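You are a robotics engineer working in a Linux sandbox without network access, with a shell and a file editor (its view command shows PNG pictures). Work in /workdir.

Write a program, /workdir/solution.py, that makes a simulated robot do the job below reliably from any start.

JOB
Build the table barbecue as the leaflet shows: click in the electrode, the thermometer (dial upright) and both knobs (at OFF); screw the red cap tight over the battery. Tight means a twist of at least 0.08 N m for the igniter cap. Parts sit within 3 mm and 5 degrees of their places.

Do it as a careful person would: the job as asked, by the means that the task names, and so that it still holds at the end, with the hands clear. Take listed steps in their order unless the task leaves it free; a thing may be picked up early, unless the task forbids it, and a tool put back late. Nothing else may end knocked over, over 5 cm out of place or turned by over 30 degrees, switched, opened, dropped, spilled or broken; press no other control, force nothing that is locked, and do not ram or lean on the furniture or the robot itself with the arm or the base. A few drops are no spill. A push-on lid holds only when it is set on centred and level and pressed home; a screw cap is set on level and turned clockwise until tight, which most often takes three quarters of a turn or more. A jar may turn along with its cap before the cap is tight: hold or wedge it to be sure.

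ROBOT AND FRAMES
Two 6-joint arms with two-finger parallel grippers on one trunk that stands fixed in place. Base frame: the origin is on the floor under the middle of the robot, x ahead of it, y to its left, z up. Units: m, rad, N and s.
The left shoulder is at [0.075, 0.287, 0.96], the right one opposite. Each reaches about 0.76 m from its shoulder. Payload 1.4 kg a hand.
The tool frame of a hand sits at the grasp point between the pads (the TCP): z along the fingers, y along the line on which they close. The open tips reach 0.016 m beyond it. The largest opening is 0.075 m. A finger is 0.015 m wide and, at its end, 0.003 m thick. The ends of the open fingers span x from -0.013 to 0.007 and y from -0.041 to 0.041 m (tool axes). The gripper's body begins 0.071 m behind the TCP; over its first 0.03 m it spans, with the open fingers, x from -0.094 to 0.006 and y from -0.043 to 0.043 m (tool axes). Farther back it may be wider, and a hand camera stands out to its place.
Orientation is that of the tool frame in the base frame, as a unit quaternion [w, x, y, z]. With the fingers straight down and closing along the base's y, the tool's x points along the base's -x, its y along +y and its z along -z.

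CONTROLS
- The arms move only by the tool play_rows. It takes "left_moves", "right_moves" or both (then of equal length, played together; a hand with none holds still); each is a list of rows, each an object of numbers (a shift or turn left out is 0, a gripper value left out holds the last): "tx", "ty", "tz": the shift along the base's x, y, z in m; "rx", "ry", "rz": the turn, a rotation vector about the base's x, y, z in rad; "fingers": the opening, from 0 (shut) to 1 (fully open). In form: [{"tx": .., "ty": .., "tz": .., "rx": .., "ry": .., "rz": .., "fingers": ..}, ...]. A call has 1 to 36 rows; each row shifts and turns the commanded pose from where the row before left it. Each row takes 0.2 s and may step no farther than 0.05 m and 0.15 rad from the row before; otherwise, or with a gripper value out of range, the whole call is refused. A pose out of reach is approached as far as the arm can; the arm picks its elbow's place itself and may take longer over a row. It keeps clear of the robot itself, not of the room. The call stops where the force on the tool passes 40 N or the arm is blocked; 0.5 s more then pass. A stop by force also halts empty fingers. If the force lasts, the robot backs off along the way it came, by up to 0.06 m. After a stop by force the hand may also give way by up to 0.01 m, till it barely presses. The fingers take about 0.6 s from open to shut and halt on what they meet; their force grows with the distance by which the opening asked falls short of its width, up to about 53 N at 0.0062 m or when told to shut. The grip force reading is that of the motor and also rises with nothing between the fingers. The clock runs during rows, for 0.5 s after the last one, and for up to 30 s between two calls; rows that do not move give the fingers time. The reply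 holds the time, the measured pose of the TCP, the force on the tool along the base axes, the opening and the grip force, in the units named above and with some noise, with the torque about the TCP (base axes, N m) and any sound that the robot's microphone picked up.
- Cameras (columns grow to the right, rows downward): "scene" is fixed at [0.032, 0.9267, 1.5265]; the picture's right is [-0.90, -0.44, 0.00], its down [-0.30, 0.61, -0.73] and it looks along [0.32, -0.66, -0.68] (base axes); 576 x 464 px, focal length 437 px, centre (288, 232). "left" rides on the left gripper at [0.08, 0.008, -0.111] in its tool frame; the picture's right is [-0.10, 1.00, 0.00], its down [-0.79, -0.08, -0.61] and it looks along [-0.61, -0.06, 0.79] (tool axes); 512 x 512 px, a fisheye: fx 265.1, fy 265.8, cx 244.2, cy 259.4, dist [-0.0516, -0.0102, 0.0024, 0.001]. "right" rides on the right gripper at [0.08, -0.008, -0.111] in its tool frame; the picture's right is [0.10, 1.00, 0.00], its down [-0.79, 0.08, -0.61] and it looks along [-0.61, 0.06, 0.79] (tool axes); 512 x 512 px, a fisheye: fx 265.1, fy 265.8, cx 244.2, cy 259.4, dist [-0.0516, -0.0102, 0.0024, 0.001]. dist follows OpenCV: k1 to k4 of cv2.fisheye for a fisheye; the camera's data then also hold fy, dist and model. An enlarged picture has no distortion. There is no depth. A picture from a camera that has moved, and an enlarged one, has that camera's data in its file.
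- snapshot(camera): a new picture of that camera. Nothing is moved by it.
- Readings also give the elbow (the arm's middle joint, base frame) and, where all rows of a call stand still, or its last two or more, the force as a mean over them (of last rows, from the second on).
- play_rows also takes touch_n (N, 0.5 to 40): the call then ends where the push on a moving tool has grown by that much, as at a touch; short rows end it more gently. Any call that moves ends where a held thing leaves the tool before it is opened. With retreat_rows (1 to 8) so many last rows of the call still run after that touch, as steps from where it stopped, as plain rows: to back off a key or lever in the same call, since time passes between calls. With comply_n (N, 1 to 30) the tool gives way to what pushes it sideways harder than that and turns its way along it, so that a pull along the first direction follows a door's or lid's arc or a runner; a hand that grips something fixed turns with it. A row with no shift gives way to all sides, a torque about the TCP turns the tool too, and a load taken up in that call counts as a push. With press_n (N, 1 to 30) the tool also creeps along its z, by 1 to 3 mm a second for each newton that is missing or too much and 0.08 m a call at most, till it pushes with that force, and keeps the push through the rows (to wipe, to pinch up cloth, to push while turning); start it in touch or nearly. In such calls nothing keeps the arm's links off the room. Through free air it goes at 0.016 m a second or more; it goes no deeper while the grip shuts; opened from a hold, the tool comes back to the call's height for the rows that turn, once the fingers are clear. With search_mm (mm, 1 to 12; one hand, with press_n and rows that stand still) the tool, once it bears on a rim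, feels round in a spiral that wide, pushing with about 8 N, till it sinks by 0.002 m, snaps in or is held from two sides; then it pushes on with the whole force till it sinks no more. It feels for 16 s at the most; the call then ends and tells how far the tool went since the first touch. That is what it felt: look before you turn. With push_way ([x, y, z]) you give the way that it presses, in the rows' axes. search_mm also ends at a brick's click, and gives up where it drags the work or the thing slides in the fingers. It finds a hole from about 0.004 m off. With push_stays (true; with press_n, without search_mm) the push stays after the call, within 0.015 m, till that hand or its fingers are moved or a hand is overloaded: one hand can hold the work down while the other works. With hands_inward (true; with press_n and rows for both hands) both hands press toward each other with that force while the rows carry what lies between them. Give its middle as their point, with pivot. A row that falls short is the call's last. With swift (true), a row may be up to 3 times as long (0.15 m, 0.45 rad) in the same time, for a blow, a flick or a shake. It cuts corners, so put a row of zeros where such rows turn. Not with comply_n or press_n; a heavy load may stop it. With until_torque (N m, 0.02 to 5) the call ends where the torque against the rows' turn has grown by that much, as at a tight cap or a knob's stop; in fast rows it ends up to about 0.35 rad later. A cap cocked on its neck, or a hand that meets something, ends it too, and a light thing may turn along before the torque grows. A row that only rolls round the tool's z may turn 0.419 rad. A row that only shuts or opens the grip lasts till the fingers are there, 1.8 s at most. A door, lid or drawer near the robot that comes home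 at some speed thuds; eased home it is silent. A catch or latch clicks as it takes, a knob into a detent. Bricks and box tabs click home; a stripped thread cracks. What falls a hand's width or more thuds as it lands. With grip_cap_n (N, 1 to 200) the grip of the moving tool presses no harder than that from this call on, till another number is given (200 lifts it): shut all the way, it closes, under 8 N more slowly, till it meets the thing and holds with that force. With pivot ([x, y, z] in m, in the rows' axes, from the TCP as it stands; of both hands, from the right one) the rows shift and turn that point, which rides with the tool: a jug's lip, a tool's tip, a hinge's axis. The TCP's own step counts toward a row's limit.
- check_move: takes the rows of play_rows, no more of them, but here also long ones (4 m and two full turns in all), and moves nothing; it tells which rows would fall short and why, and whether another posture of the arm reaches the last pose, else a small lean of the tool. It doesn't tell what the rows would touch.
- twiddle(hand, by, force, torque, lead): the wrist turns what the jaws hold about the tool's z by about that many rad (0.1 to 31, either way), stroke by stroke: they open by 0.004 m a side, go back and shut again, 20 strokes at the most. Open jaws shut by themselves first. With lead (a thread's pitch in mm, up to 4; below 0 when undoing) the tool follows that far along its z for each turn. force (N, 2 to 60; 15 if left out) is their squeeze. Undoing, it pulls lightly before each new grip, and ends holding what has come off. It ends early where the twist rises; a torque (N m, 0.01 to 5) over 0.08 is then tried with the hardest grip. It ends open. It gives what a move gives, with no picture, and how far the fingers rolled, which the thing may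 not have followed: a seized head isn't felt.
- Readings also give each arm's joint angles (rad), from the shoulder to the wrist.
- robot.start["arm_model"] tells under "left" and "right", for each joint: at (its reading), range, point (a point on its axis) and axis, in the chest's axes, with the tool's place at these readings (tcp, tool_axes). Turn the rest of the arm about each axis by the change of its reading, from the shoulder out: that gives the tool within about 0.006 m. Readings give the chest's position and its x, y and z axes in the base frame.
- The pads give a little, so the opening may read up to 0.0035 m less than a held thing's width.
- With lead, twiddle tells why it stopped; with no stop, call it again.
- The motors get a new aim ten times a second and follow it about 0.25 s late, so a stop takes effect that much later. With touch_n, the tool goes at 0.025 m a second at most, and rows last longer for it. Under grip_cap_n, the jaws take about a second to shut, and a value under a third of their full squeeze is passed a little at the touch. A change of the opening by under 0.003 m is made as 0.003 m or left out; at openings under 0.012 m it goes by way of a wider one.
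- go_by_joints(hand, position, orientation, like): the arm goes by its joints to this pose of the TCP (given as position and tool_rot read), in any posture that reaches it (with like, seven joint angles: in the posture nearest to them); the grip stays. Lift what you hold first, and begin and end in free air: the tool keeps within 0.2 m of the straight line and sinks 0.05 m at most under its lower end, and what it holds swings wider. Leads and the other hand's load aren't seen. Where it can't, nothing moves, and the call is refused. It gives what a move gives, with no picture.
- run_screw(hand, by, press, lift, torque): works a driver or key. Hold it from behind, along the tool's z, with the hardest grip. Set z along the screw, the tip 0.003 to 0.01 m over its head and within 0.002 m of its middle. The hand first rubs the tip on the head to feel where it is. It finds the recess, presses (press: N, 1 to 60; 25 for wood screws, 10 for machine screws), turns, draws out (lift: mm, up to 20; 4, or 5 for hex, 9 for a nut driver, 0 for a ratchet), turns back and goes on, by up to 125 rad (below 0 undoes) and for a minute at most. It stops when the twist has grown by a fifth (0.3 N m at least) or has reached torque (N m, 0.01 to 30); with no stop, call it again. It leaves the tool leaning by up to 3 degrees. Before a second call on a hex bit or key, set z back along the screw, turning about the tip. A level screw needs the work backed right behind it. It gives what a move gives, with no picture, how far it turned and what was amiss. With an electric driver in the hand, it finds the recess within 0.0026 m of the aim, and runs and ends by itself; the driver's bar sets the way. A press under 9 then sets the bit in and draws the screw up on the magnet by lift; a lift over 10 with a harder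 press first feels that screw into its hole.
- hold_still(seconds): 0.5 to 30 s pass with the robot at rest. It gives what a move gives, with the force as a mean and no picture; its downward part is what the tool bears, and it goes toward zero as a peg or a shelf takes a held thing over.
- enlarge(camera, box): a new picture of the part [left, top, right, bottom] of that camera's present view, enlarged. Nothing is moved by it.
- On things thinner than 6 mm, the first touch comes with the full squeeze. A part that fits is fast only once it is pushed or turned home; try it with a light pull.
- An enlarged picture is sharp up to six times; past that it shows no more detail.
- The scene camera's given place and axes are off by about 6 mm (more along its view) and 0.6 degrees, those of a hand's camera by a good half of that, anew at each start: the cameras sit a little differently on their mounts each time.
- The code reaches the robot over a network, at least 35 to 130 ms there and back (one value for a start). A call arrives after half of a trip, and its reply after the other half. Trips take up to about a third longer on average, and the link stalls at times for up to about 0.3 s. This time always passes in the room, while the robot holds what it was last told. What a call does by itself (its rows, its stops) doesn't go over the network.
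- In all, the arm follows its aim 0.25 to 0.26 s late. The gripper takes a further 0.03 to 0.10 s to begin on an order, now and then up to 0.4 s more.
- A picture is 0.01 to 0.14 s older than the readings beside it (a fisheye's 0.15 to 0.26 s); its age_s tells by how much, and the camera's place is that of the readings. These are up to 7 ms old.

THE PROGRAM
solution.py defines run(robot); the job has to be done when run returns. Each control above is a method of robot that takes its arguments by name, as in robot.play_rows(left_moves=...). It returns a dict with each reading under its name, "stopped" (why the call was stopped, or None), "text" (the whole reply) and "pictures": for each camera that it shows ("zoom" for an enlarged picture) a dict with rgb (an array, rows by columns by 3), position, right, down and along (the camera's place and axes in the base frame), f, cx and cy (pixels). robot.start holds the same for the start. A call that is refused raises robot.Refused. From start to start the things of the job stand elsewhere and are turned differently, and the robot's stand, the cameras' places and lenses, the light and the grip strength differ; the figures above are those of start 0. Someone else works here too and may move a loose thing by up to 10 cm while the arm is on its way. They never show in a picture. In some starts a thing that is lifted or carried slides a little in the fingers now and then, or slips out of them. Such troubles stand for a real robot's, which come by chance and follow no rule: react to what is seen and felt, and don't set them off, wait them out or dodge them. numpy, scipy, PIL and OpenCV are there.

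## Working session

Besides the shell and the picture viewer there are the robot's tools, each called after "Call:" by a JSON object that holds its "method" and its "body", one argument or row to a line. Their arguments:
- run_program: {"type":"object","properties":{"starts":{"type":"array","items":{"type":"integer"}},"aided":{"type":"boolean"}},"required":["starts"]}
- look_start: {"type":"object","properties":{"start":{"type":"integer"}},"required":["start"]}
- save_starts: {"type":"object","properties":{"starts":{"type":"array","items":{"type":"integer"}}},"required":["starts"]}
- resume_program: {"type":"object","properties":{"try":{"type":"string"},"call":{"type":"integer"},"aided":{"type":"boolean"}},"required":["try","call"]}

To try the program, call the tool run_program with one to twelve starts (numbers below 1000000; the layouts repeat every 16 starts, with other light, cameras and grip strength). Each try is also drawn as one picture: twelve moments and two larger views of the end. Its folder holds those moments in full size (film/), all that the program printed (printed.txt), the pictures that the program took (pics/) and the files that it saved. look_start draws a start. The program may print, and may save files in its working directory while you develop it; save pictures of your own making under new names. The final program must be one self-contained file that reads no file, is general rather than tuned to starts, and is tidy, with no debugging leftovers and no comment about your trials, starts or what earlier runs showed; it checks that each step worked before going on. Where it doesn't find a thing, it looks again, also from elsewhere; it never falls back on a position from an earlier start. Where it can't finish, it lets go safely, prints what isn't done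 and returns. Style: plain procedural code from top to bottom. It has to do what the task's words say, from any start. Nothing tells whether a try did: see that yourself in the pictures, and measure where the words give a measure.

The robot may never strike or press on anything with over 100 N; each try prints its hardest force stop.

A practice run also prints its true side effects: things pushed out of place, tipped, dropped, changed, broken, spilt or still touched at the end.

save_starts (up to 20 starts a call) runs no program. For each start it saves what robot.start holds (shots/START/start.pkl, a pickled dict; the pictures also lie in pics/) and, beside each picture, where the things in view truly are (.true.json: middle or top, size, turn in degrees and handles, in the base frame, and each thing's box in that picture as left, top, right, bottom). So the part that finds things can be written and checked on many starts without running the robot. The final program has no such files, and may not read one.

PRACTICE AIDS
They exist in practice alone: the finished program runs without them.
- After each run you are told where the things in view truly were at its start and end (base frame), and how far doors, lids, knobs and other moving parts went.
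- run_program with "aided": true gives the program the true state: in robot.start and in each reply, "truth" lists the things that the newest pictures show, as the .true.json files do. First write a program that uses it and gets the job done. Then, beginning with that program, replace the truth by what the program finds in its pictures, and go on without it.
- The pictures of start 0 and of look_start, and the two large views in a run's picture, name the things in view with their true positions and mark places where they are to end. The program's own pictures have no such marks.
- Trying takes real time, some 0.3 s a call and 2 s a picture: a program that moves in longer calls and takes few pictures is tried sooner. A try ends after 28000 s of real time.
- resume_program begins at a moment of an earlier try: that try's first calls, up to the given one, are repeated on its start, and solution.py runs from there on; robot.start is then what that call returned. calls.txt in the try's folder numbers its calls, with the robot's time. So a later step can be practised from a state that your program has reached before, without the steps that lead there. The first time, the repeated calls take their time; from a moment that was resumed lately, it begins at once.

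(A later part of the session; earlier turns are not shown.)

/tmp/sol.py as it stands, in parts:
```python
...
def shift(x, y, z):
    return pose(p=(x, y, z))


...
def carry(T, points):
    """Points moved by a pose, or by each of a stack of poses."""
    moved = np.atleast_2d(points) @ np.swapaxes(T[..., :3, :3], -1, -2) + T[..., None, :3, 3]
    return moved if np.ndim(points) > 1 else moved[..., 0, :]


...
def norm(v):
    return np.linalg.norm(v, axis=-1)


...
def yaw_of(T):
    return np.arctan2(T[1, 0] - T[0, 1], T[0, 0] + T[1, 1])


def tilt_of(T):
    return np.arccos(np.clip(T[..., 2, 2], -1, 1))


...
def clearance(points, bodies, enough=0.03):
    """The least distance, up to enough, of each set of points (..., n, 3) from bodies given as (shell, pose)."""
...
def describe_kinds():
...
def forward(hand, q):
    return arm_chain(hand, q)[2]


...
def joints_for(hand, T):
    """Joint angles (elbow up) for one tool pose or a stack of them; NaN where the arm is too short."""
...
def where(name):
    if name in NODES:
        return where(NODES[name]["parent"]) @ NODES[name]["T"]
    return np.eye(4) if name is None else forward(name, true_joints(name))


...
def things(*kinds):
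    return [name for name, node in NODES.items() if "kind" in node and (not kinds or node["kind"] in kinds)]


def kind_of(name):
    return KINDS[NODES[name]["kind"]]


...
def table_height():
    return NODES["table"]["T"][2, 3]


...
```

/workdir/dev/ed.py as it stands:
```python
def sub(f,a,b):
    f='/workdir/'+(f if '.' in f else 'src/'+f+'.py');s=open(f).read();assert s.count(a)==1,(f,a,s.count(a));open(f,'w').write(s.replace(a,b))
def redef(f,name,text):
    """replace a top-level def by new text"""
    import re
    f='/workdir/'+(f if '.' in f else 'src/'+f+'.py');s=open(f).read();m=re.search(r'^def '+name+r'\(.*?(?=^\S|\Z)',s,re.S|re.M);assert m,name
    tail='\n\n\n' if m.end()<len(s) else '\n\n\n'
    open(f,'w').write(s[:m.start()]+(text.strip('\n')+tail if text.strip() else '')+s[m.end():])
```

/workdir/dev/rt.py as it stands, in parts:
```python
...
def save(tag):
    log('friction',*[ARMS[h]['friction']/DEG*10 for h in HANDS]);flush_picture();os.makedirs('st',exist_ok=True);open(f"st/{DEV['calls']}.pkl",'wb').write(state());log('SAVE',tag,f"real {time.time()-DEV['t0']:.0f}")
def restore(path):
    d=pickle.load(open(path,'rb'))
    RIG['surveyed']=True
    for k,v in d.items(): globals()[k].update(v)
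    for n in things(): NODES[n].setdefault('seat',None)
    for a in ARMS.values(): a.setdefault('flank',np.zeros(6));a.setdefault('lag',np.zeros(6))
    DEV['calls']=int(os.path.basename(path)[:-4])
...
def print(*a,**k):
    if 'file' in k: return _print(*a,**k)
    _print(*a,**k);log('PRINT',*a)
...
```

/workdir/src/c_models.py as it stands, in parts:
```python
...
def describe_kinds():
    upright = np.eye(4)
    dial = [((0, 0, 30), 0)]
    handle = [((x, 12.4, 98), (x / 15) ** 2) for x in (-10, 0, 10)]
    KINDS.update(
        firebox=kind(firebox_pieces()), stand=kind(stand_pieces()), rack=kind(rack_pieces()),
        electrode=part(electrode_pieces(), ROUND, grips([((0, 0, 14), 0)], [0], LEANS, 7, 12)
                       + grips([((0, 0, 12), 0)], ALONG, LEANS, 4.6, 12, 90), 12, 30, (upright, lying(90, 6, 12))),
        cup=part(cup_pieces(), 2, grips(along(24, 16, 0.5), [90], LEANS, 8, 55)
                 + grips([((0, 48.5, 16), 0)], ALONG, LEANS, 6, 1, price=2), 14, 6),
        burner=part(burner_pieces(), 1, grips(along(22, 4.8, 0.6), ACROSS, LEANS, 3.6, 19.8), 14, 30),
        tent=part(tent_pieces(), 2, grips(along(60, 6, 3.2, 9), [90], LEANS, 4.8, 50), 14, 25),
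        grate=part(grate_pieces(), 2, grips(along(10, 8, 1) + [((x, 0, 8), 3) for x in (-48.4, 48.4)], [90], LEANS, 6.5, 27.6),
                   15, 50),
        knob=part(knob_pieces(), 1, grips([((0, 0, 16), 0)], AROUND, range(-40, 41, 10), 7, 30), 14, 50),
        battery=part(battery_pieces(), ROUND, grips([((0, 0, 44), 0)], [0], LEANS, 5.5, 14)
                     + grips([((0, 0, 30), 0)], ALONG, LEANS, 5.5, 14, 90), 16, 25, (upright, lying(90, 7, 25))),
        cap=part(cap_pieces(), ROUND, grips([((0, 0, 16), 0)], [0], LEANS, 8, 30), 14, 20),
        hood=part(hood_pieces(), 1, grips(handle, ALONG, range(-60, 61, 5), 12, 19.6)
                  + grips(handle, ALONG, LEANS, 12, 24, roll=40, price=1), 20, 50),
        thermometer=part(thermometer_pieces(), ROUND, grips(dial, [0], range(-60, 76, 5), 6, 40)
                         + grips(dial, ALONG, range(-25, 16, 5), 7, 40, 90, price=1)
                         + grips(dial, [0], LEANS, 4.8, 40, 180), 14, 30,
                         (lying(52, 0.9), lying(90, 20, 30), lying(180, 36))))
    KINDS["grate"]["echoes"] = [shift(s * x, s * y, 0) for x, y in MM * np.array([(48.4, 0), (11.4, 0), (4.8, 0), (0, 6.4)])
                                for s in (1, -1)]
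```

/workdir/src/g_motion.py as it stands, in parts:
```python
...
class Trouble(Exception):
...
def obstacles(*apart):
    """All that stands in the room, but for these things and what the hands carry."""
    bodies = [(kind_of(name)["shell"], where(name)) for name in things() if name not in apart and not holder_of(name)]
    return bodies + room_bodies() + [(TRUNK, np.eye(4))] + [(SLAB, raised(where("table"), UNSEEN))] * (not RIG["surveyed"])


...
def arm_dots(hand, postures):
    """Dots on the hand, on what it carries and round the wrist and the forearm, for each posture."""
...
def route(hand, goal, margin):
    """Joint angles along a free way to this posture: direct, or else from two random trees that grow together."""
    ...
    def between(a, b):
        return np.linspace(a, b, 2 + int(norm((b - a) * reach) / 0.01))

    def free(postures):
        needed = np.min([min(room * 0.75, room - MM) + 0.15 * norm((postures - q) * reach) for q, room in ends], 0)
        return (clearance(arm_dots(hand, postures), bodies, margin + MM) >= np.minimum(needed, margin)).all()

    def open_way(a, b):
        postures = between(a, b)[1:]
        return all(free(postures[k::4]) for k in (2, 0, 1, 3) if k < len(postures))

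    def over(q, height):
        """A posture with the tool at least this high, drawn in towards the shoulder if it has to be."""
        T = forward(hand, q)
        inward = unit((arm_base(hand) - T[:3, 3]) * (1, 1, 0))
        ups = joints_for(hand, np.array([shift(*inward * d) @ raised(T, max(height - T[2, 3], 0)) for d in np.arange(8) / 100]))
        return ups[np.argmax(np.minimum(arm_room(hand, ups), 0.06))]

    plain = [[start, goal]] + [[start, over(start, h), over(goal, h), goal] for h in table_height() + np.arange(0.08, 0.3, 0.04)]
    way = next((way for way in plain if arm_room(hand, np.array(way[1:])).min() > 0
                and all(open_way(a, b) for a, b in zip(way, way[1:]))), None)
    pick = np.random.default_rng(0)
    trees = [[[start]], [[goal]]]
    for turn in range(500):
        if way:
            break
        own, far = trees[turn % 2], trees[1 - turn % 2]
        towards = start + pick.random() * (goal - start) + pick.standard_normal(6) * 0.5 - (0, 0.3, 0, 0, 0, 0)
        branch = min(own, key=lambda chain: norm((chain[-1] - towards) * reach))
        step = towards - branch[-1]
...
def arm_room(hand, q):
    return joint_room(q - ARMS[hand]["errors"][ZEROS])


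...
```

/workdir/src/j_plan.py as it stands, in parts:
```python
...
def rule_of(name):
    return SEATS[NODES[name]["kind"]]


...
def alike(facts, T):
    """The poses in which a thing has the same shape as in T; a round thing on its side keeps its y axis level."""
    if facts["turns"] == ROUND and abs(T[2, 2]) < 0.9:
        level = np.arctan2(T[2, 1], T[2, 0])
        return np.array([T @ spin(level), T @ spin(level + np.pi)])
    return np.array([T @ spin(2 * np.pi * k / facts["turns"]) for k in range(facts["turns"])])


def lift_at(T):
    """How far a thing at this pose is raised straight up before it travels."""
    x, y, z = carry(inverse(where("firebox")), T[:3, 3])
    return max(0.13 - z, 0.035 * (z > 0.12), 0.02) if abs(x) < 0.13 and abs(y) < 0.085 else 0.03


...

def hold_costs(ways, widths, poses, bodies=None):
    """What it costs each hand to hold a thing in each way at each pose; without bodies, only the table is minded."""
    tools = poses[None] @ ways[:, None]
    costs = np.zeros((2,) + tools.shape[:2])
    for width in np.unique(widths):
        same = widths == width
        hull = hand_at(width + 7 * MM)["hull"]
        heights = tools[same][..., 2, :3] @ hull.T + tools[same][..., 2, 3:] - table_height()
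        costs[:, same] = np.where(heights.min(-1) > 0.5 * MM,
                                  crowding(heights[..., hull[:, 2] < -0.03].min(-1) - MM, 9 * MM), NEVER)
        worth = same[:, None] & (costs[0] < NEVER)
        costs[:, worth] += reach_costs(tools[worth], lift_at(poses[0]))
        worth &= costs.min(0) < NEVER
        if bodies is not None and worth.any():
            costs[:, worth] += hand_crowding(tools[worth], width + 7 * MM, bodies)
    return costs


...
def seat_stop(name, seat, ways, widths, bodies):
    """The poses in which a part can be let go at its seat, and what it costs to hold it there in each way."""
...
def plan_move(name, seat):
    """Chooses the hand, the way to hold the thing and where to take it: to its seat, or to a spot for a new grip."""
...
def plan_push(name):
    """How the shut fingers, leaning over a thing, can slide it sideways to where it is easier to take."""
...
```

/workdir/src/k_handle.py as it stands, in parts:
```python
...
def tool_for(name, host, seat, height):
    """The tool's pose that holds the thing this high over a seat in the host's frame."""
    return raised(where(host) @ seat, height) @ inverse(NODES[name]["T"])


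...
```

Call:
{"method": "run_program", "body": {
  "starts": [32,35],
  "aided": true
}}

```text
start 32: the program ran to its end; ended at 543 s after 352 calls; force stops 0; side effects: none; picture: runs/040_start32/film.png
truly, at the start (base frame, m): barbecue firebox middle [0.48, 0.206, 0.799], turned -94.0 degrees; foil grease cup middle [0.301, 0.087, 0.751], turned 5.0 degrees; burner tube middle [0.53, -0.197, 0.751], turned -92.0 degrees; burner tube middle [0.567, -0.254, 0.751], turned 107.0 degrees; flame tent middle [0.5, 0.009, 0.751], turned -85.0 degrees; flame tent middle [0.536, -0.068, 0.751], turned -87.0 degrees; flame tent middle [0.54, -0.139, 0.751], turned -90.0 degrees; half grate middle [0.363, 0.603, 0.747], turned -91.0 degrees; half grate middle [0.363, 0.453, 0.747], turned -90.0 degrees; igniter battery middle [0.724, -0.151, 0.765], turned -59.0 degrees; barbecue hood middle [0.61, 0.551, 0.793], turned -173.0 degrees; spark electrode middle [0.283, -0.042, 0.746], turned 0.0 degrees; burner knob middle [0.296, -0.149, 0.752], turned 119.0 degrees; burner knob middle [0.34, -0.254, 0.752], turned -6.0 degrees; igniter cap middle [0.275, -0.263, 0.752], turned 27.0 degrees; hood thermometer middle [0.361, -0.165, 0.76], turned -97.0 degrees
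truly, at the end (base frame, m): barbecue firebox middle [0.48, 0.206, 0.799], turned -94.0 degrees; foil grease cup middle [0.512, 0.204, 0.781], turned 86.0 degrees; burner tube middle [0.505, 0.124, 0.793], turned -94.0 degrees; burner tube middle [0.567, -0.254, 0.751], turned 107.0 degrees; flame tent middle [0.5, 0.009, 0.751], turned -85.0 degrees; flame tent middle [0.536, -0.068, 0.751], turned -87.0 degrees; flame tent middle [0.54, -0.139, 0.751], turned -90.0 degrees; half grate middle [0.363, 0.603, 0.747], turned -91.0 degrees; half grate middle [0.363, 0.453, 0.747], turned -90.0 degrees; igniter battery middle [0.724, -0.151, 0.765], turned -59.0 degrees; barbecue hood middle [0.61, 0.551, 0.793], turned -173.0 degrees; spark electrode middle [0.514, 0.256, 0.795], turned 61.0 degrees; burner knob middle [0.296, -0.149, 0.752], turned 119.0 degrees; burner knob middle [0.34, -0.254, 0.752], turned -6.0 degrees; igniter cap middle [0.275, -0.263, 0.752], turned 27.0 degrees; hood thermometer middle [0.361, -0.165, 0.76], turned -97.0 degrees
burner: there is no way to hold it
burner: there is no way to hold it
burner: there is no way to hold it
burner: there is no way to hold it
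burner: there is no way to hold it
burner: there is no way to hold it
burner: there is no way to hold it
burner: there is no way to hold it
burner: there is no way to hold it
Not done: burner, tent, tent, tent, grate, grate, knob, knob, battery, cap, hood, thermometer

start 35: the program ran to its end; ended at 1549 s after 828 calls; force stops 0; side effects: none; picture: runs/040_start35/film.png
truly, at the start (base frame, m): barbecue firebox middle [0.529, 0.202, 0.799], turned -89.0 degrees; foil grease cup middle [0.343, 0.078, 0.751], turned 11.0 degrees; burner tube middle [0.441, -0.034, 0.751], turned -2.0 degrees; burner tube middle [0.67, -0.231, 0.751], turned 73.0 degrees; flame tent middle [0.606, 0.017, 0.751], turned -88.0 degrees; flame tent middle [0.607, -0.058, 0.751], turned -85.0 degrees; flame tent middle [0.616, -0.144, 0.751], turned -82.0 degrees; half grate middle [0.431, 0.599, 0.747], turned -174.0 degrees; half grate middle [0.387, 0.426, 0.747], turned -90.0 degrees; igniter battery middle [0.375, -0.003, 0.765], turned -64.0 degrees; barbecue hood middle [0.665, 0.551, 0.793], turned -178.0 degrees; spark electrode middle [0.498, 0.028, 0.746], turned -156.0 degrees; burner knob middle [0.363, -0.128, 0.752], turned -72.0 degrees; burner knob middle [0.376, -0.227, 0.752], turned 101.0 degrees; igniter cap middle [0.546, -0.21, 0.752], turned 86.0 degrees; hood thermometer middle [0.428, -0.147, 0.763], turned 93.0 degrees
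truly, at the end (base frame, m): barbecue firebox middle [0.529, 0.202, 0.799], turned -89.0 degrees; foil grease cup middle [0.365, 0.004, 0.76], turned 124.0 degrees; burner tube middle [0.441, -0.034, 0.751], turned -2.0 degrees; burner tube middle [0.67, -0.231, 0.751], turned 73.0 degrees; flame tent middle [0.607, -0.058, 0.751], turned -85.0 degrees; flame tent middle [0.616, -0.144, 0.751], turned -82.0 degrees; half grate middle [0.431, 0.599, 0.747], turned -174.0 degrees; half grate middle [0.387, 0.426, 0.747], turned -90.0 degrees; igniter battery middle [0.368, -0.036, 0.747], turned -7.0 degrees; barbecue hood middle [0.665, 0.551, 0.793], turned -178.0 degrees; burner knob middle [0.363, -0.128, 0.752], turned -72.0 degrees; burner knob middle [0.376, -0.227, 0.752], turned 101.0 degrees; igniter cap middle [0.546, -0.21, 0.752], turned 86.0 degrees; hood thermometer middle [0.428, -0.147, 0.763], turned 93.0 degrees; parts block middle [0.464, -0.18, 0.754], turned -79.0 degrees
truly, parts that move: wall cupboard light button slides from 0 (shut) to 2 (open) mm: -0 at the start, -0 to -0 on the way, -0 at the end
electrode: it is not where it was
cup: the arm met something on its way
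cup: it is not to be found
cup: it is not to be found
cup: it is not to be found
cup: it is not to be found
cup: it is not to be found
cup: it is not to be found
cup: it is not to be found
Not done: cup, burner, burner, tent, tent, tent, grate, grate, knob, knob, battery, cap, hood, thermometer
```

```bash
cd /workdir && W=300 ./lg 040_start32 | grep -E "FOUND|TAKE|held|SET_DOWN|PUT_IN|TROUBLE|PRINT|SAVE put|False|LOSE" | head -50; echo; W=300 ./lg 040_start35 | grep -E "FOUND|TAKE|held|SET_DOWN|PUT_IN|TROUBLE|PRINT|SAVE put|LOSE" | head -40
```

```text
 31 70 see stand 31 W False 0.55 95 0.0 0.0 0.0 |-0.0 0.0 0.0
 50 99 see firebox 50 W False 0.39 774 0.0 -0.0 -0.0 |-0.0 -0.0 -0.0
 72 135 FOUND firebox 4/1; hood 1/0; grate 1 3/0; tent 1 17/1; tent 2 2/0; cup 1/0; thermometer 4/90; knob 1 2/1; battery 6/0; electrode 2/0; rack nan/nan; burner 1 3/0; burner 2 2/0; tent 3 2/1; grate 2 1/0; knob 2 1/0; cap 2/0; stand [0.7 -7.1] MISSING []
 72 135 TAKE electrode right cost 2.0
 87 158 held -0.4 0.4 -0.8 |0.9 -0.5 1.0
 87 158 SET_DOWN electrode firebox [-45. -130. 95.]
 91 168 see firebox 91 W False 0.34 209 0.0 -0.0 0.0 |0.0 0.0 -0.0
 91 168 see firebox 91 W False 0.35 252 0.0 -0.0 0.0 |0.0 0.0 -0.0
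 101 183 see firebox 101 W False 0.31 195 0.0 0.0 0.0 |-0.0 0.0 0.0
 102 183 TAKE electrode left cost 0.0
 120 210 held -0.0 0.1 -0.9 |0.0 -0.1 -0.9
 120 210 PUT_IN electrode roll 0
 150 252 SAVE put electrode real 209
 150 252 TAKE cup left cost 2.3
 165 270 held -1.4 0.0 -2.8 |-0.6 -0.3 -0.2
 165 270 SET_DOWN cup table [340. -20. -0.]
 180 290 TAKE cup left cost 0.0
 197 308 held -0.8 0.1 -0.7 |-0.7 -0.4 -0.1
 197 308 PUT_IN cup roll 0
 235 356 SAVE put cup real 267
 235 356 TAKE burner 1 right cost 3.3
 251 380 held 1.8 0.1 -1.2 |0.4 -0.1 -0.1
 251 380 SET_DOWN burner 1 table [340. 5. -0.]
 266 398 TAKE burner 1 left cost 1.2
 284 423 held -0.9 0.1 -1.2 |-0.8 -0.2 -0.1
 284 423 PUT_IN burner 1 roll 0
 317 463 SAVE put burner 1 real 326
 317 463 PRINT burner: there is no way to hold it
 321 467 PRINT burner: there is no way to hold it
 324 470 PRINT burner: there is no way to hold it
 327 476 PRINT burner: there is no way to hold it
 330 481 PRINT burner: there is no way to hold it
 333 490 PRINT burner: there is no way to hold it
 337 501 PRINT burner: there is no way to hold it
 341 514 PRINT burner: there is no way to hold it
 345 528 PRINT burner: there is no way to hold it
 352 543 PRINT Not done: burner, tent, tent, tent, grate, grate, knob, knob, battery, cap, hood, thermometer

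 56 113 FOUND firebox 5/0; hood 4/1; grate 1 7/1; tent 1 2/1; tent 2 3/0; burner 1 3/0; cup 2/1; thermometer 7/8; knob 1 6/2; battery 1/0; electrode 1/3; tent 3 2/0; burner 2 3/0; knob 2 5/2; cap 3/0; rack nan/nan; grate 2 9/0; stand [3.7 -8.1] MISSING []
 56 113 TAKE electrode left cost 8.0
 63 129 LOSE electrode
 63 129 TROUBLE take it is not where it was
 63 129 PRINT electrode: it is not where it was
 72 142 TAKE electrode left cost 4.3
 85 165 held 1.7 0.2 -1.5 |0.7 -0.2 1.3
 85 165 SET_DOWN electrode firebox [-45. -130. 95.]
 103 194 TAKE electrode left cost 0.2
 118 213 held -0.0 0.2 -0.4 |-0.1 0.1 0.3
 118 213 PUT_IN electrode roll 0
 151 255 SAVE put electrode real 189
 151 255 TAKE cup left cost 0.3
 164 273 held -0.4 -0.1 -0.6 |0.4 -0.3 0.2
 164 273 PUT_IN cup roll 0
 166 279 TROUBLE travel the arm met something on its way
 166 279 TROUBLE put_in the arm met something on its way
 166 279 PRINT cup: the arm met something on its way
 166 279 LOSE cup
 170 282 LOSE battery
 215 364 LOSE battery
 267 465 PRINT cup: it is not to be found
 317 558 LOSE battery
 365 649 PRINT cup: it is not to be found
 375 669 LOSE battery
 452 820 PRINT cup: it is not to be found
 503 916 LOSE battery
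 551 1009 PRINT cup: it is not to be found
 647 1196 PRINT cup: it is not to be found
 686 1275 LOSE battery
 734 1368 PRINT cup: it is not to be found
 744 1388 LOSE battery
 823 1538 PRINT cup: it is not to be found
 828 1549 PRINT Not done: cup, burner, burner, tent, tent, tent, grate, grate, knob, knob, battery, cap, hood, thermometer
```

```bash
cd /workdir && W=220 ./lg 040_start35 151 185 | head -60; sed -n 160,168p runs/040_start35/calls.txt | cut -c1-300; python - <<'EOF'
import pickle
r=pickle.load(open('/workdir/runs/040_start35/rec.pkl','rb'))
for c in r:
    if 159<=c[0]<=167 and c[1]=='play_rows': print(c[0],len(c[2].get('left_moves',[])),c[3]['left_position'],c[3]['left_finger_gap'],c[3]['stopped'],c[3].get('heard'),c[3]['text'][:200] if c[3]['stopped'] else '')
EOF
ls runs/040_start35/film
```

```text
 151 255 see firebox 151 W True 0.65 797 -1.1 -0.5 -0.5 |-0.0 0.2 0.0
 151 255 see electrode 151 W True 0.75 70 0.1 -0.1 0.2 |0.0 -0.4 0.1
 151 255 SEAT electrode believed 0.1 0.1 0.2 |0.3 -0.3 90.1 true [-0.5 0.4 1.2] tilt 0 yaw -88
 151 255 friction [0.5 3.9 0.5 5. 4.2 4.5] [1.1 2.7 0.8 5. 4.2 4.5]
 151 255 SAVE put electrode real 189
 151 255 TAKE cup left cost 0.3
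 151 255 TRAVEL left [344. 83. 792.] tilt 25
 154 261 see firebox 154 W True 0.70 142 0.8 0.0 1.3 |-0.2 -0.2 0.2
 154 261 see cup 154 W True 0.61 324 -0.0 -0.9 0.9 |-0.1 0.1 -0.1
 155 261 see cup 155 Z True 0.53 347 -2.8 0.2 -0.2 |0.2 0.1 -0.7
 155 261 home_in 0 calls [-0.8 2.1 -0.8] -> [-0.8 2.1 -0.8] rot [-0.1 0.6 0.]
 157 264 see cup 157 Z True 0.54 349 1.2 -2.0 1.3 |-0.2 -0.2 -0.0
 157 264 home_in 0 calls [0.6 -0.2 -0.5] -> [0.6 -0.2 -0.5] rot [0. -0.2 0.1]
 158 265 > [-0.3 0.1 -4.] w [-0.5 0. -0.] did [0.5 -0.5 -3.5] at [1.1 -0.6 8.] F [-0.1 0.5 1.3] 
 159 267 > [-0.7 0.4 -4.] w [-0.5 0. -0.] did [-2. 1.1 -4.5] at [-0.8 0.5 3.6] F [-1. 0.6 1.1] 
 160 268 > [0.5 -0.3 -4.] w [-1. 0. -0.] did [1.4 -0.9 -3.7] at [0.6 -0.4 -0.1] F [-0.5 0.5 1.1] 
 160 268 lower 3 calls [0.6 -0.2 11.5] -> [0.6 -0.4 -0.1] rot [0.1 0. 0.2]
 164 273 see cup 164 Z True 0.53 369 0.0 -0.8 0.3 |-0.2 0.2 -0.3
 164 273 held -0.4 -0.1 -0.6 |0.4 -0.3 0.2
 164 273 friction [0.5 3.9 0.5 5. 4.2 4.5] [1.1 2.7 0.8 5. 4.2 4.5]
 164 273 SAVE took cup real 198
 164 273 PUT_IN cup roll 0
 164 273 TRAVEL left [559. 205. 892.] tilt 25
 166 279 TROUBLE travel the arm met something on its way
 166 279 TROUBLE put_in the arm met something on its way
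 166 279 PRINT cup: the arm met something on its way
 166 279 RECOVER cup
 166 279 BACK_OFF left
 166 279 LOSE cup
 167 280 SEARCH ['firebox', 'cup']
 167 280 TRAVEL left [368. 33. 945.] tilt 6
 169 282 see firebox 169 W True 0.63 701 -0.8 0.1 -0.7 |0.1 0.2 -0.1
 169 282 see stand 169 W True 0.88 98 0.0 -0.3 -0.3 |0.0 0.0 -0.1
 169 282 see battery 169 W False 0.21 55 -0.0 -0.0 -0.0 |0.0 -0.0 0.0
 170 282 see battery 170 Z False 0.15 140 -0.0 -0.0 -0.0 |0.0 -0.0 0.0
 170 282 LOSE battery
 170 282 see burner 2 169 W True 0.59 257 -0.0 0.1 0.0 |0.0 -0.0 0.0
 170 282 cand cup 169 W m 0.64 s 0.66 c -0.04 b 0.31 v 1.00 err 8 20
 171 282 cand cup 171 Z m 0.46 s 0.45 c 0.02 b 0.19 v 1.00 err 11 20
 171 282 cand battery 169 W m 0.13 s 0.34 c -0.52 b 0.69 v 1.00 err 355 12
 171 282 stand now [1.7 -9.] missing 2
 171 282 TRAVEL left [350. 33. 903.] tilt 0
 173 286 see firebox 173 W True 0.61 609 -1.8 -0.4 -1.9 |-0.1 0.2 0.2
 173 286 see burner 2 173 W True 0.58 210 -0.2 -1.2 1.0 |-0.1 -0.0 0.1
 173 286 see knob 2 173 W True 0.65 119 -0.2 0.1 -0.2 |0.0 -0.0 0.4
 173 286 cand cup 173 W m 0.56 s 0.63 c -0.17 b 0.35 v 1.00 err 7 20
 174 286 cand cup 174 Z m 0.51 s 0.54 c -0.07 b 0.50 v 1.00 err 11 20
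 174 286 cand battery 173 W m 0.00 s 0.28 c -0.05 b 0.07 v 0.44 err 330 90
 174 286 stand now [1.8 -9.] missing 2
 174 286 TRAVEL left [415. 23. 906.] tilt 6
 176 291 see firebox 176 W True 0.66 391 -0.5 -0.8 -0.9 |-0.0 0.1 -0.1
 176 291 see stand 176 W True 0.86 54 -0.2 -0.6 0.7 |0.0 -0.0 -0.0
 176 291 see tent 3 176 W True 0.65 139 -0.4 0.4 -0.8 |0.2 0.0 0.1
 176 291 see burner 2 176 W True 0.57 268 0.4 0.0 -0.2 |0.0 -0.0 0.0
 176 291 see knob 2 176 W True 0.64 76 -0.4 -0.1 0.5 |-0.0 0.0 0.1
 176 291 cand cup 176 W m 0.56 s 0.53 c 0.08 b 0.23 v 1.00 err 10 20
 177 291 cand cup 177 Z m 0.55 s 0.47 c 0.20 b 0.43 v 1.00 err 10 20
 177 291 cand cup 176 W m 0.39 s 0.50 c 0.09 b -0.47 v 0.96 err 326 35
 177 291 cand cup 176 W m 0.32 s 0.31 c 0.04 b 0.16 v 1.00 err 37 21
 177 291 cand battery 176 W m 0.16 s 0.25 c -0.10 b -0.17 v 0.81 err 272 156
160 267.8 s play_rows
161 270.0 s play_rows
162 271.7 s play_rows
163 273.0 s play_rows
164 273.1 s enlarge
165 276.0 s play_rows
166 278.6 s play_rows
167 279.8 s play_rows
168 281.5 s play_rows
159 3 [0.3392, 0.0884, 0.7659] 0.0644 None None 
160 3 [0.3403, 0.0875, 0.762] 0.0644 None None 
161 2 [0.3409, 0.0876, 0.7617] 0.0558 None None 
162 5 [0.34, 0.088, 0.7831] 0.0558 None None 
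163 3 [0.3392, 0.0871, 0.7913] 0.0558 None None 
165 5 [0.3215, 0.0841, 0.8335] 0.0558 None None 
166 9 [0.36, 0.0575, 0.9779] 0.0394 stopped in row 9 (left hand): the held thing left the tool; the commanded pose is now the measured one None time_s: 278.6
left_position: [0.36, 0.0575, 0.9779]
left_tool_rot: [0.188, 0.267, 0.934, -0.144]
left_force: [1.6, -1.9, 0.3]
left_wrist_torque: [-0.03, 0.0, 0.01]
left_finger_gap: 0.0394
left_gripper
167 2 [0.3601, 0.0575, 0.9778] 0.0475 None None 
00_0s.png
01_54s.png
02_92s.png
03_153s.png
04_242s.png
05_382s.png
06_526s.png
07_723s.png
08_894s.png
09_1104s.png
10_1296s.png
11_1549s.png
```

View /workdir/runs/040_start35/film.png

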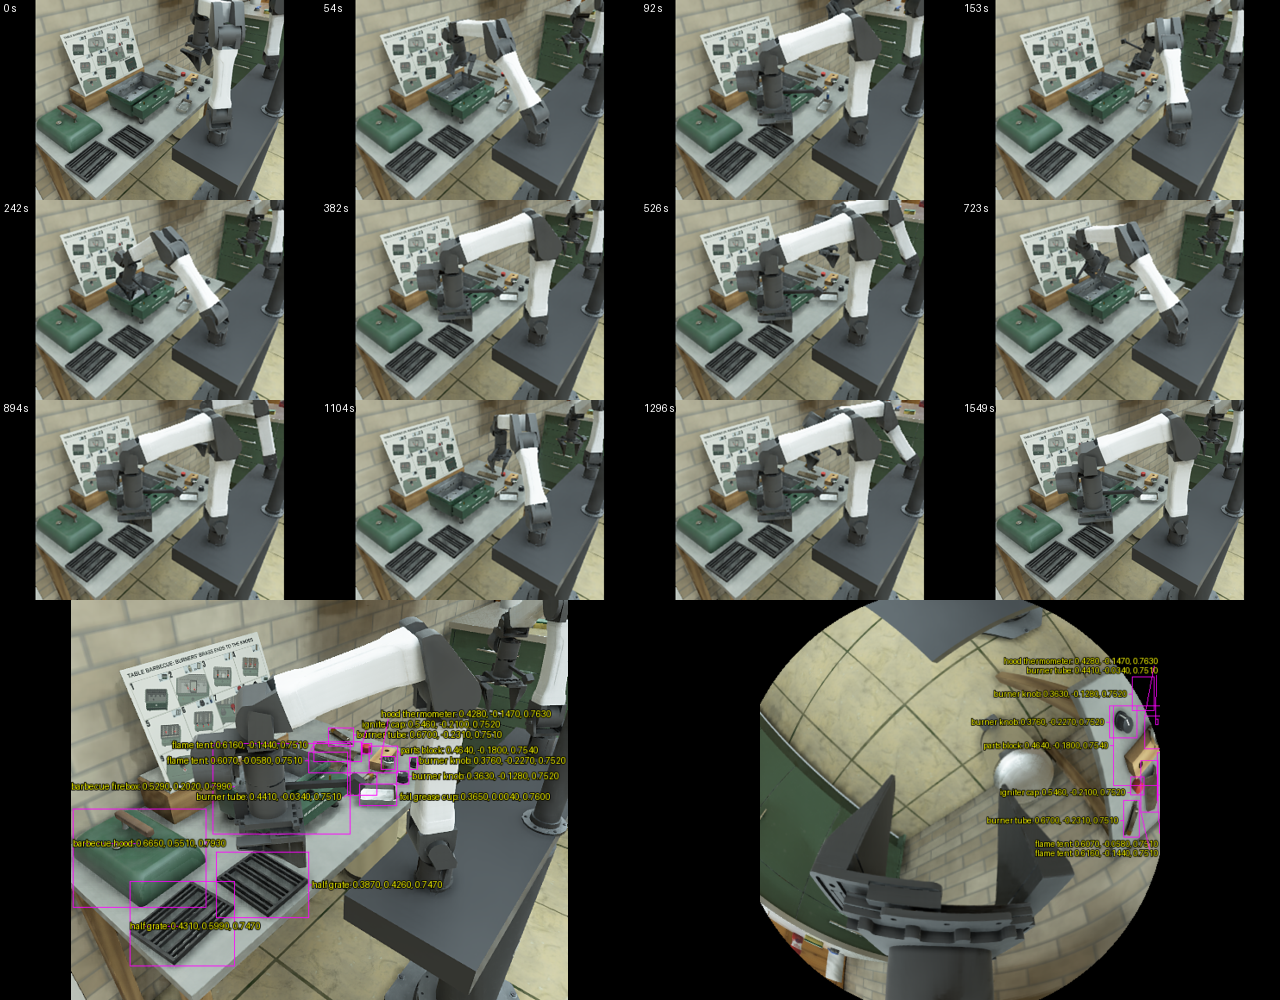

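```bash
cd /workdir && cat > dev/t52.py <<'EOF'
# why is there no plan: python dev/t52.py STATE name seatno
import os,sys;os.environ['OPENBLAS_NUM_THREADS']='1';P=os.path.abspath(sys.argv[1]);os.makedirs('/tmp/y',exist_ok=True);os.chdir('/tmp/y')
exec(open('/workdir/dev/rt.py').read());describe_kinds();restore(P)
name=sys.argv[2];seat=rule_of(name)['seats'][int(sys.argv[3])]
f=kind_of(name);b=obstacles(name)
first=hold_costs(f['tools'],f['widths'],alike(f,where(name)),b);last=seat_stop(name,seat,f['tools'],f['widths'],b)['costs']
fr=hold_costs(f['tools'],f['widths'],alike(f,where(name)))
print(name,where(name)[:3,3]*1000,round(yaw_of(where(name))/DEG),'tilt',tilt_of(where(name))/DEG,'table',table_height(),'first',first.min((1,2)),'reach only',fr.min((1,2)),'last',last.min((1,2)))
for n in things():
    if n!=name and norm(where(n)[:2,3]-where(name)[:2,3])<.2: print('    ',n,where(n)[:3,3]*1000,round(yaw_of(where(n))/DEG),'gap',round(1000*float(clearance(carry(where(name),f['shell']['dots'])[None],[(kind_of(n)['shell'],where(n))],.1)[0])))
p=plan_move(name,seat);print({k:v for k,v in p.items() if k not in('tool','pose','point')},plan_push(name)['cost'])
EOF
python dev/t52.py runs/040_start32/st/317.pkl "burner 2" 1;  W=200 ./lg 040_start32 | grep -E "tent 1|burner 2" | head -20
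```

```text
burner 2 [ 570.9 -254.9  740.9] 107 tilt 0.027898875904896585 table 0.7416912306266523 first [1000. 1000.] reach only [1000. 1000.] last [   0.7 1000. ]
     tent 1 [556.9 -67.3 741.4] 93 gap 100
     tent 2 [ 542.6 -139.3  741.6] 90 gap 62
     battery [ 730.4 -154.4  741.6] 18 gap 100
     rack [ 412.  -204.6  743.3] 172 gap 75
{'hand': 'left', 'width': np.float64(0.0198), 'way': np.int64(92), 'cost': np.float64(1001.0509022808075), 'cramped': np.float64(1000.0), 'host': 'firebox', 'seated': True} 1000.0
 7 12 cand tent 1 7 W m 0.63 s 0.50 c 0.57 b -0.33 v 0.97 err 19 0
 8 12 cand tent 1 8 Z m 0.80 s 0.53 c 0.66 b 0.09 v 0.98 err 20 0
 12 33 cand burner 2 11 W m 0.38 s 0.28 c 0.51 b -0.35 v 1.00 err 438 90
 12 33 cand burner 2 11 W m 0.32 s 0.25 c 0.19 b -0.01 v 0.81 err 472 90
 12 33 cand burner 2 11 W m 0.30 s 0.26 c 0.29 b -0.26 v 1.00 err 396 87
 21 47 cand burner 2 18 W m 0.11 s 0.25 c 0.02 b -0.48 v 0.93 err 192 141
 21 47 cand burner 2 18 W m 0.94 s 0.63 c 0.77 b 0.15 v 1.00 err 2 2
 22 47 cand burner 2 22 Z m 0.78 s 0.52 c 0.64 b 0.50 v 1.00 err 4 0
 50 99 see tent 1 50 W True 0.50 223 -2.8 1.5 -0.6 |0.1 -0.0 -0.5
 57 111 see tent 1 57 W True 0.51 224 -0.1 0.0 -0.1 |-0.0 -0.0 0.0
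 57 111 see burner 2 57 W True 0.70 246 1.3 -3.3 0.3 |-0.1 -0.0 -0.3
 72 135 FOUND firebox 4/1; hood 1/0; grate 1 3/0; tent 1 17/1; tent 2 2/0; cup 1/0; thermometer 4/90; knob 1 2/1; battery 6/0; electrode 2/0; rack nan/nan; burner 1 3/0; burner 2 2/0; tent 3 2/1; grat
```

```bash
cd /workdir && cat dev/t49.py; grep -n "def " dev/core.py; python dev/t49.py 040_start32 "k=='tent'" 6 420
```

```text
exec(open('/workdir/dev/core.py').read());describe_kinds()
# t49 run-prefix 'python condition on c' [max] : shows the candidates
C=[dict(c,run=f.split('/')[-2]) for f in sorted(glob.glob(f'/workdir/runs/{sys.argv[1]}*/cands.pkl')) for c in pickle.load(open(f,'rb'))]
ims=[];lab=[]
for c in C:
    k=c['name'].split()[0]
    if c['n'] and eval(sys.argv[2]):
        l,Cm=load_ov(c['run'],c['n']);b=KINDS[k]['shell'];pts=carry(c['T'],np.stack(np.meshgrid(*zip(b['low'],b['high'])),-1).reshape(-1,3))
        ims.append(crop_of(l,Cm,pts,[(KINDS[k]['mesh'],c['T'])],int(sys.argv[4]) if sys.argv[4:] else 360,.8));lab.append(f"{c['run'][9:]} {c['n']} {k} m{c['merit']:.2f} s{c['score']:.2f} c{c['colour']:.2f} e{c['e']:.0f}/{c['a']:.0f}")
n=int(sys.argv[3]) if sys.argv[3:] else 12
sheet(ims[:n],min(4,len(ims)),labels=lab)
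6:def cpose(p): return pose(Rotation.from_matrix(np.array([p['right'],p['down'],p['along']]).T).as_matrix(),p['position'])
7:def draw(lens,bodies,sc=1.5,others=(),col=(255,0,255),crop=None,sp=3):
15:def sheet(ims,cols,out='/workdir/v/a.png',labels=None):
22:def refine(build,p,groups,fixed=(),iters=8,scan=3.0,prior=2.0,pose_sd=(0.004,0.02),verbose=True,sp=4):
63:def rpose(r,h): return pose(Rotation.from_quat(r[h+'_tool_rot'],scalar_first=True).as_matrix(),r[h+'_position'])
64:def camspread(C,T,dp=0.005,dr=0.03): return np.block([[np.eye(3)*dp,-skew(T[:3,3]-C[:3,3])*dr],[np.zeros((3,3)),np.eye(3)*dr]])
66:def reset():
69:def read_of(h,q): return shift(*-ARMS[h]['errors'][FOOT])@forward(h,q)
70:def replay(l):
73:def load_ov(run,n):
78:def crop_of(l,C,name_or_pts,bodies=(),size=600,gamma=.7,pad=8):
```

View /workdir/v/a.png

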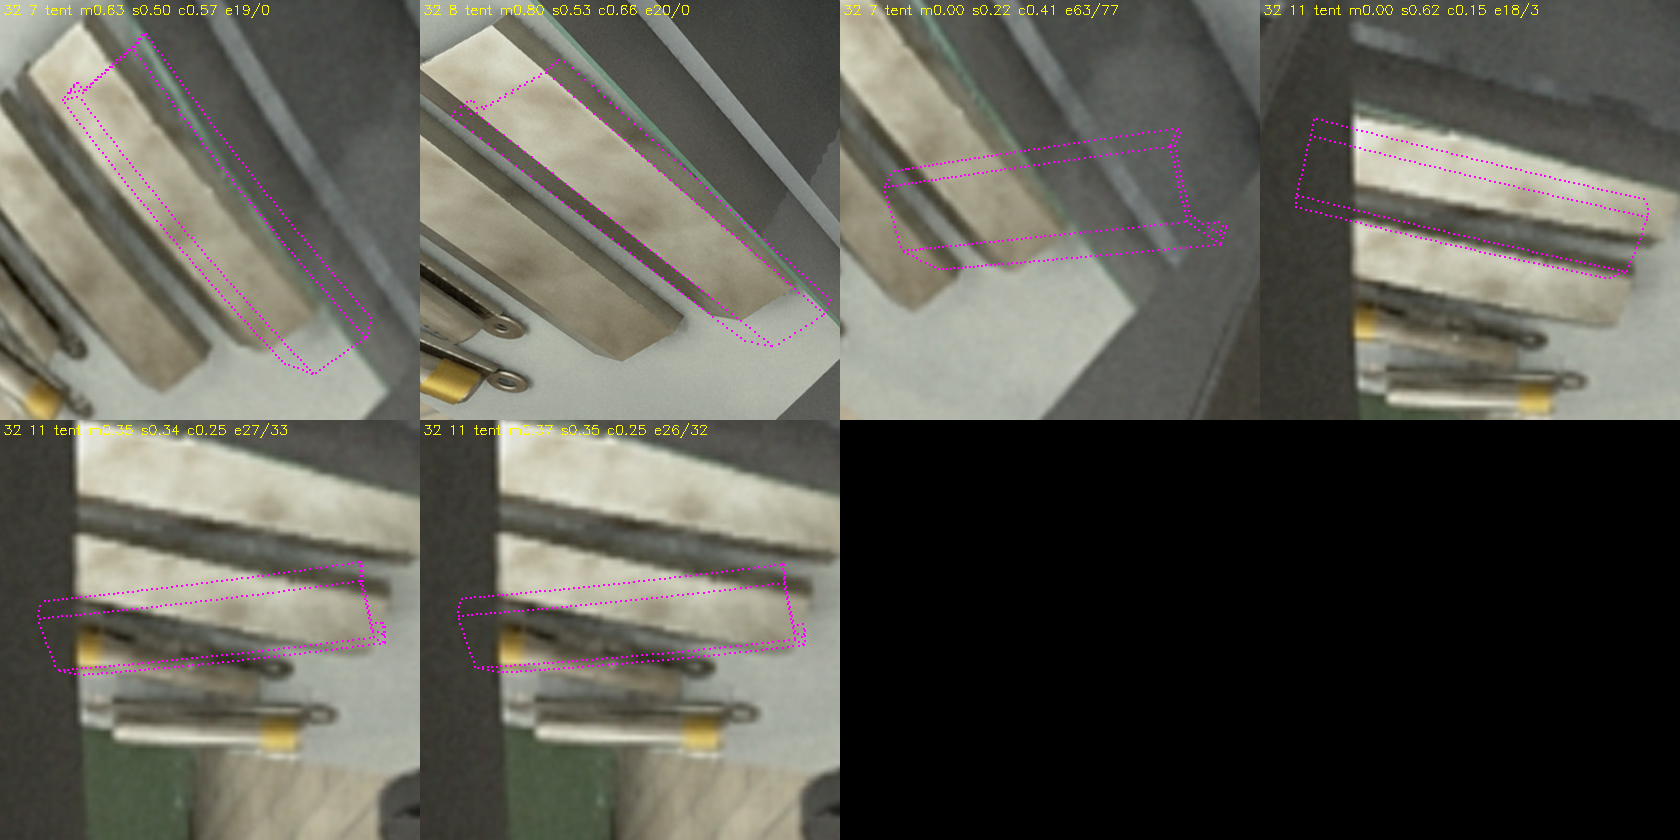

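```bash
cd /workdir && cat > /tmp/e5.py <<'EOF'
exec(open('/workdir/dev/ed.py').read())
sub('c_models','''                                for s in (1, -1)]''','''                                for s in (1, -1)]
    KINDS["tent"]["echoes"] = [shift(0, y * MM, 0) for y in (-18, -9, 9, 18)]''')
sub('j_plan','''def hold_costs(ways, widths, poses, bodies=None):
    """What it costs each hand to hold a thing in each way at each pose; without bodies, only the table is minded."""
    tools = poses[None] @ ways[:, None]
''','''def hold_costs(ways, widths, poses, bodies=None):
    """What it costs each hand to hold a thing in each way at each pose; without bodies, only the table is minded."""
    tools, floor = poses[None] @ ways[:, None], min(table_height(), poses[0, 2, 3])
''')
sub('j_plan','tools[same][..., 2, 3:] - table_height()','tools[same][..., 2, 3:] - floor')
sub('g_motion','''    def free(postures):
        needed = np.min([min(room * 0.75, room - MM) + 0.15 * norm((postures - q) * reach) for q, room in ends], 0)
        return (clearance(arm_dots(hand, postures), bodies, margin + MM) >= np.minimum(needed, margin)).all()

    def open_way(a, b):
        postures = between(a, b)[1:]
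        return all(free(postures[k::4]) for k in (2, 0, 1, 3) if k < len(postures))
''','''    def free(postures, growth):
        needed = np.min([min(room * 0.75, room - MM) + growth * norm((postures - q) * reach) for q, room in ends], 0)
        return (clearance(arm_dots(hand, postures), bodies, margin + MM) >= np.minimum(needed, margin)).all()

    def open_way(a, b, growth=0.15):
        """Near its ends a way may be as tight as they are."""
        postures = between(a, b)[1:]
        return all(free(postures[k::4], growth) for k in (2, 0, 1, 3) if k < len(postures))
''')
sub('g_motion','''    plain = [[start, goal]] + [[start, over(start, h), over(goal, h), goal] for h in table_height() + np.arange(0.08, 0.3, 0.04)]
    way = next((way for way in plain if arm_room(hand, np.array(way[1:])).min() > 0
                and all(open_way(a, b) for a, b in zip(way, way[1:]))), None)
''','''    way = [start, goal] if open_way(start, goal) else None
    for height in table_height() + np.arange(0.06, 0.3, 0.02):
        a, b = over(start, height), over(goal, height)
        if not way and arm_room(hand, np.array([a, b])).min() > 0 and open_way(a, b):
            way = [start, a, b, goal] if open_way(start, a, 0.02) and open_way(b, goal, 0.02) else None
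''')
EOF
python /tmp/e5.py; python - <<'EOF'
import pickle,collections
r=pickle.load(open('/workdir/runs/040_start32/rec.pkl','rb'))
t=0;S=collections.Counter();N=collections.Counter();rows=0
for c in r:
    if c[0]>317: break
    n=len(c[2].get('left_moves',c[2].get('right_moves',[])));rows+=n;N[c[1]]+=1
print(N,rows*.2)
L=[l.split() for l in open('/workdir/runs/040_start32/calls.txt')]
prev=0
for l,c in zip(L,r):
    if c[0]>317: break
    tt=float(l[1]);n=len(c[2].get('left_moves',c[2].get('right_moves',[])));S['gap' ]+=tt-prev-(n*.2+.5 if n else 0);prev=tt
print(S,prev)
EOF
cat > dev/t53.py <<'EOF'
import os,sys;os.environ['OPENBLAS_NUM_THREADS']='1';P=os.path.abspath(sys.argv[1]);os.makedirs('/tmp/y',exist_ok=True);os.chdir('/tmp/y')
exec(open('/workdir/dev/rt.py').read());describe_kinds();restore(P)
name='cup';seat=rule_of(name)['seats'][0];p=plan_move(name,seat);h=p['hand']
goal=joints_for(h,tool_for(name,'firebox',p['pose'],lift_at(where('firebox')@seat)))
t=time.time()
for leg in route(h,goal,.02): print(len(leg),forward(h,leg[-1])[:3,3]*1000,max(forward(h,q)[2,3] for q in leg)*1000)
print(time.time()-t)
EOF
python dev/t53.py runs/040_start35/st/164.pkl
```

```text
Counter({'play_rows': 204, 'enlarge': 61, 'snapshot': 52}) 223.8
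Counter({'gap': 137.60000000000048}) 463.4
21 [341.4  81.5 918.3] 918.3025517511834
53 [559.3 205.2 918.3] 926.4109767166907
6 [559.3 205.2 892.3] 918.302551751183
0.11459589004516602
```

```bash
cd /workdir && cat >> dev/rt.py <<'EOF'

_choose=choose_part
def choose_part(k,s):
    try: return _choose(k,s)
    except Trouble:
        save('notfound');raise RuntimeError('not found '+k)
EOF
cat > dev/ov.sh <<'EOF'
#!/bin/bash
# overview of runs
for d in /workdir/runs/$1*; do b=$(basename $d); echo "== $b"; W=${W:-260} /workdir/lg $b | grep -E 'FOUND|PRINT|LOSE|Error|PUSH|SAVE put|SAVE notf' | sed 's/SAVE put/+/; s/ real [0-9]*//' | awk '/ \+ /{printf "%s(%s) ", $4, $1; next} {print ""; print}' | grep -v '^$'; done
EOF
chmod +x dev/ov.sh
```

```text
(no output)
```

Call:
{"method": "run_program", "body": {
  "starts": [33,36],
  "aided": true
}}

```text
start 33: the program ran to its end; ended at 1021 s after 753 calls; force stops 1, the hardest at 40 N; side effects: tg tent0 is still touched; picture: runs/041_start33/film.png
truly, at the start (base frame, m): barbecue firebox middle [0.518, 0.252, 0.799], turned -90.0 degrees; foil grease cup middle [0.35, 0.306, 0.751], turned -2.0 degrees; burner tube middle [0.662, -0.166, 0.751], turned -89.0 degrees; burner tube middle [0.608, -0.219, 0.751], turned -92.0 degrees; flame tent middle [0.605, 0.061, 0.751], turned -91.0 degrees; flame tent middle [0.59, -0.013, 0.751], turned -90.0 degrees; flame tent middle [0.681, -0.086, 0.751], turned -98.0 degrees; half grate middle [0.389, 0.636, 0.747], turned 86.0 degrees; half grate middle [0.403, 0.476, 0.747], turned -93.0 degrees; igniter battery middle [0.361, 0.118, 0.765], turned 11.0 degrees; barbecue hood middle [0.67, 0.606, 0.793], turned -165.0 degrees; spark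 electrode middle [0.49, 0.082, 0.746], turned 27.0 degrees; burner knob middle [0.4, 0.067, 0.752], turned -44.0 degrees; burner knob middle [0.334, 0.051, 0.752], turned 163.0 degrees; igniter cap middle [0.38, -0.214, 0.752], turned 76.0 degrees; hood thermometer middle [0.439, 0.018, 0.758], turned -106.0 degrees
truly, at the end (base frame, m): barbecue firebox middle [0.518, 0.252, 0.799], turned -90.0 degrees; foil grease cup middle [0.55, 0.252, 0.781], turned -91.0 degrees; burner tube middle [0.548, 0.332, 0.793], turned -90.0 degrees; burner tube middle [0.548, 0.172, 0.793], turned -91.0 degrees; flame tent middle [0.221, 0.484, 0.964], turned -43.0 degrees; flame tent middle [0.549, 0.252, 0.823], turned -90.0 degrees; flame tent middle [0.681, -0.086, 0.751], turned -98.0 degrees; half grate middle [0.389, 0.636, 0.747], turned 86.0 degrees; half grate middle [0.403, 0.476, 0.747], turned -93.0 degrees; igniter battery middle [0.361, 0.118, 0.765], turned 11.0 degrees; barbecue hood middle [0.67, 0.606, 0.793], turned -165.0 degrees; spark electrode middle [0.549, 0.304, 0.795], turned 81.0 degrees; burner knob middle [0.4, 0.067, 0.752], turned -44.0 degrees; burner knob middle [0.334, 0.051, 0.752], turned 163.0 degrees; igniter cap middle [0.38, -0.214, 0.752], turned 76.0 degrees
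burner: it has shifted in the fingers
tent: it does not sit right
tent: it does not sit right
tent: it does not sit right
tent: it does not sit right
tent: out of reach
tent: there is no place to set it down
tent: there is no place to set it down
tent: there is no place to set it down
tent: there is no place to set it down
tent: there is no place to set it down
tent: there is no place to set it down
tent: there is no place to set it down
tent: there is no place to set it down
left hand: there is no place to set it down
Not done: tent, tent, grate, grate, knob, knob, battery, cap, hood, thermometer

start 36: the program ran to its end; ended at 973 s after 570 calls; force stops 0; side effects: none; picture: runs/041_start36/film.png
truly, at the start (base frame, m): barbecue firebox middle [0.51, 0.221, 0.799], turned 3.0 degrees; foil grease cup middle [0.358, 0.039, 0.751], turned -85.0 degrees; burner tube middle [0.574, -0.21, 0.751], turned -92.0 degrees; burner tube middle [0.64, -0.262, 0.751], turned 94.0 degrees; flame tent middle [0.564, 0.039, 0.751], turned -100.0 degrees; flame tent middle [0.613, -0.061, 0.751], turned -99.0 degrees; flame tent middle [0.603, -0.144, 0.751], turned -86.0 degrees; half grate middle [0.401, 0.6, 0.747], turned -91.0 degrees; half grate middle [0.394, 0.43, 0.747], turned -92.0 degrees; igniter battery middle [0.376, -0.08, 0.765], turned -99.0 degrees; barbecue hood middle [0.595, 0.513, 0.793], turned -90.0 degrees; spark electrode middle [0.388, -0.037, 0.746], turned -65.0 degrees; burner knob middle [0.32, -0.076, 0.752], turned -126.0 degrees; burner knob middle [0.362, -0.171, 0.752], turned -132.0 degrees; igniter cap middle [0.381, -0.251, 0.752], turned 160.0 degrees; hood thermometer middle [0.46, -0.148, 0.764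], turned -92.0 degrees
truly, at the end (base frame, m): barbecue firebox middle [0.51, 0.221, 0.799], turned 3.0 degrees; foil grease cup middle [0.51, 0.252, 0.781], turned -177.0 degrees; burner tube middle [0.577, -0.203, 0.749], turned 92.0 degrees; burner tube middle [0.588, 0.255, 0.793], turned 3.0 degrees; flame tent middle [0.564, 0.039, 0.751], turned -100.0 degrees; flame tent middle [0.613, -0.061, 0.751], turned -99.0 degrees; flame tent middle [0.603, -0.142, 0.751], turned -86.0 degrees; half grate middle [0.401, 0.6, 0.747], turned -91.0 degrees; half grate middle [0.394, 0.43, 0.747], turned -92.0 degrees; igniter battery middle [0.376, -0.08, 0.765], turned -99.0 degrees; barbecue hood middle [0.595, 0.513, 0.793], turned -90.0 degrees; burner knob middle [0.32, -0.076, 0.752], turned -126.0 degrees; burner knob middle [0.362, -0.171, 0.752], turned -132.0 degrees; igniter cap middle [0.381, -0.251, 0.752], turned 160.0 degrees; hood thermometer middle [0.46, -0.148, 0.764], turned -92.0 degrees; parts block middle [0.458, -0.176, 0.754], turned -92.0 degrees
cup: it does not sit right
burner: it has shifted in the fingers
burner: there is no place to set it down
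burner: it slipped out
burner: it has shifted in the fingers
burner: it has shifted in the fingers
>", line 154, in choose_part
RuntimeError: not found burner
```

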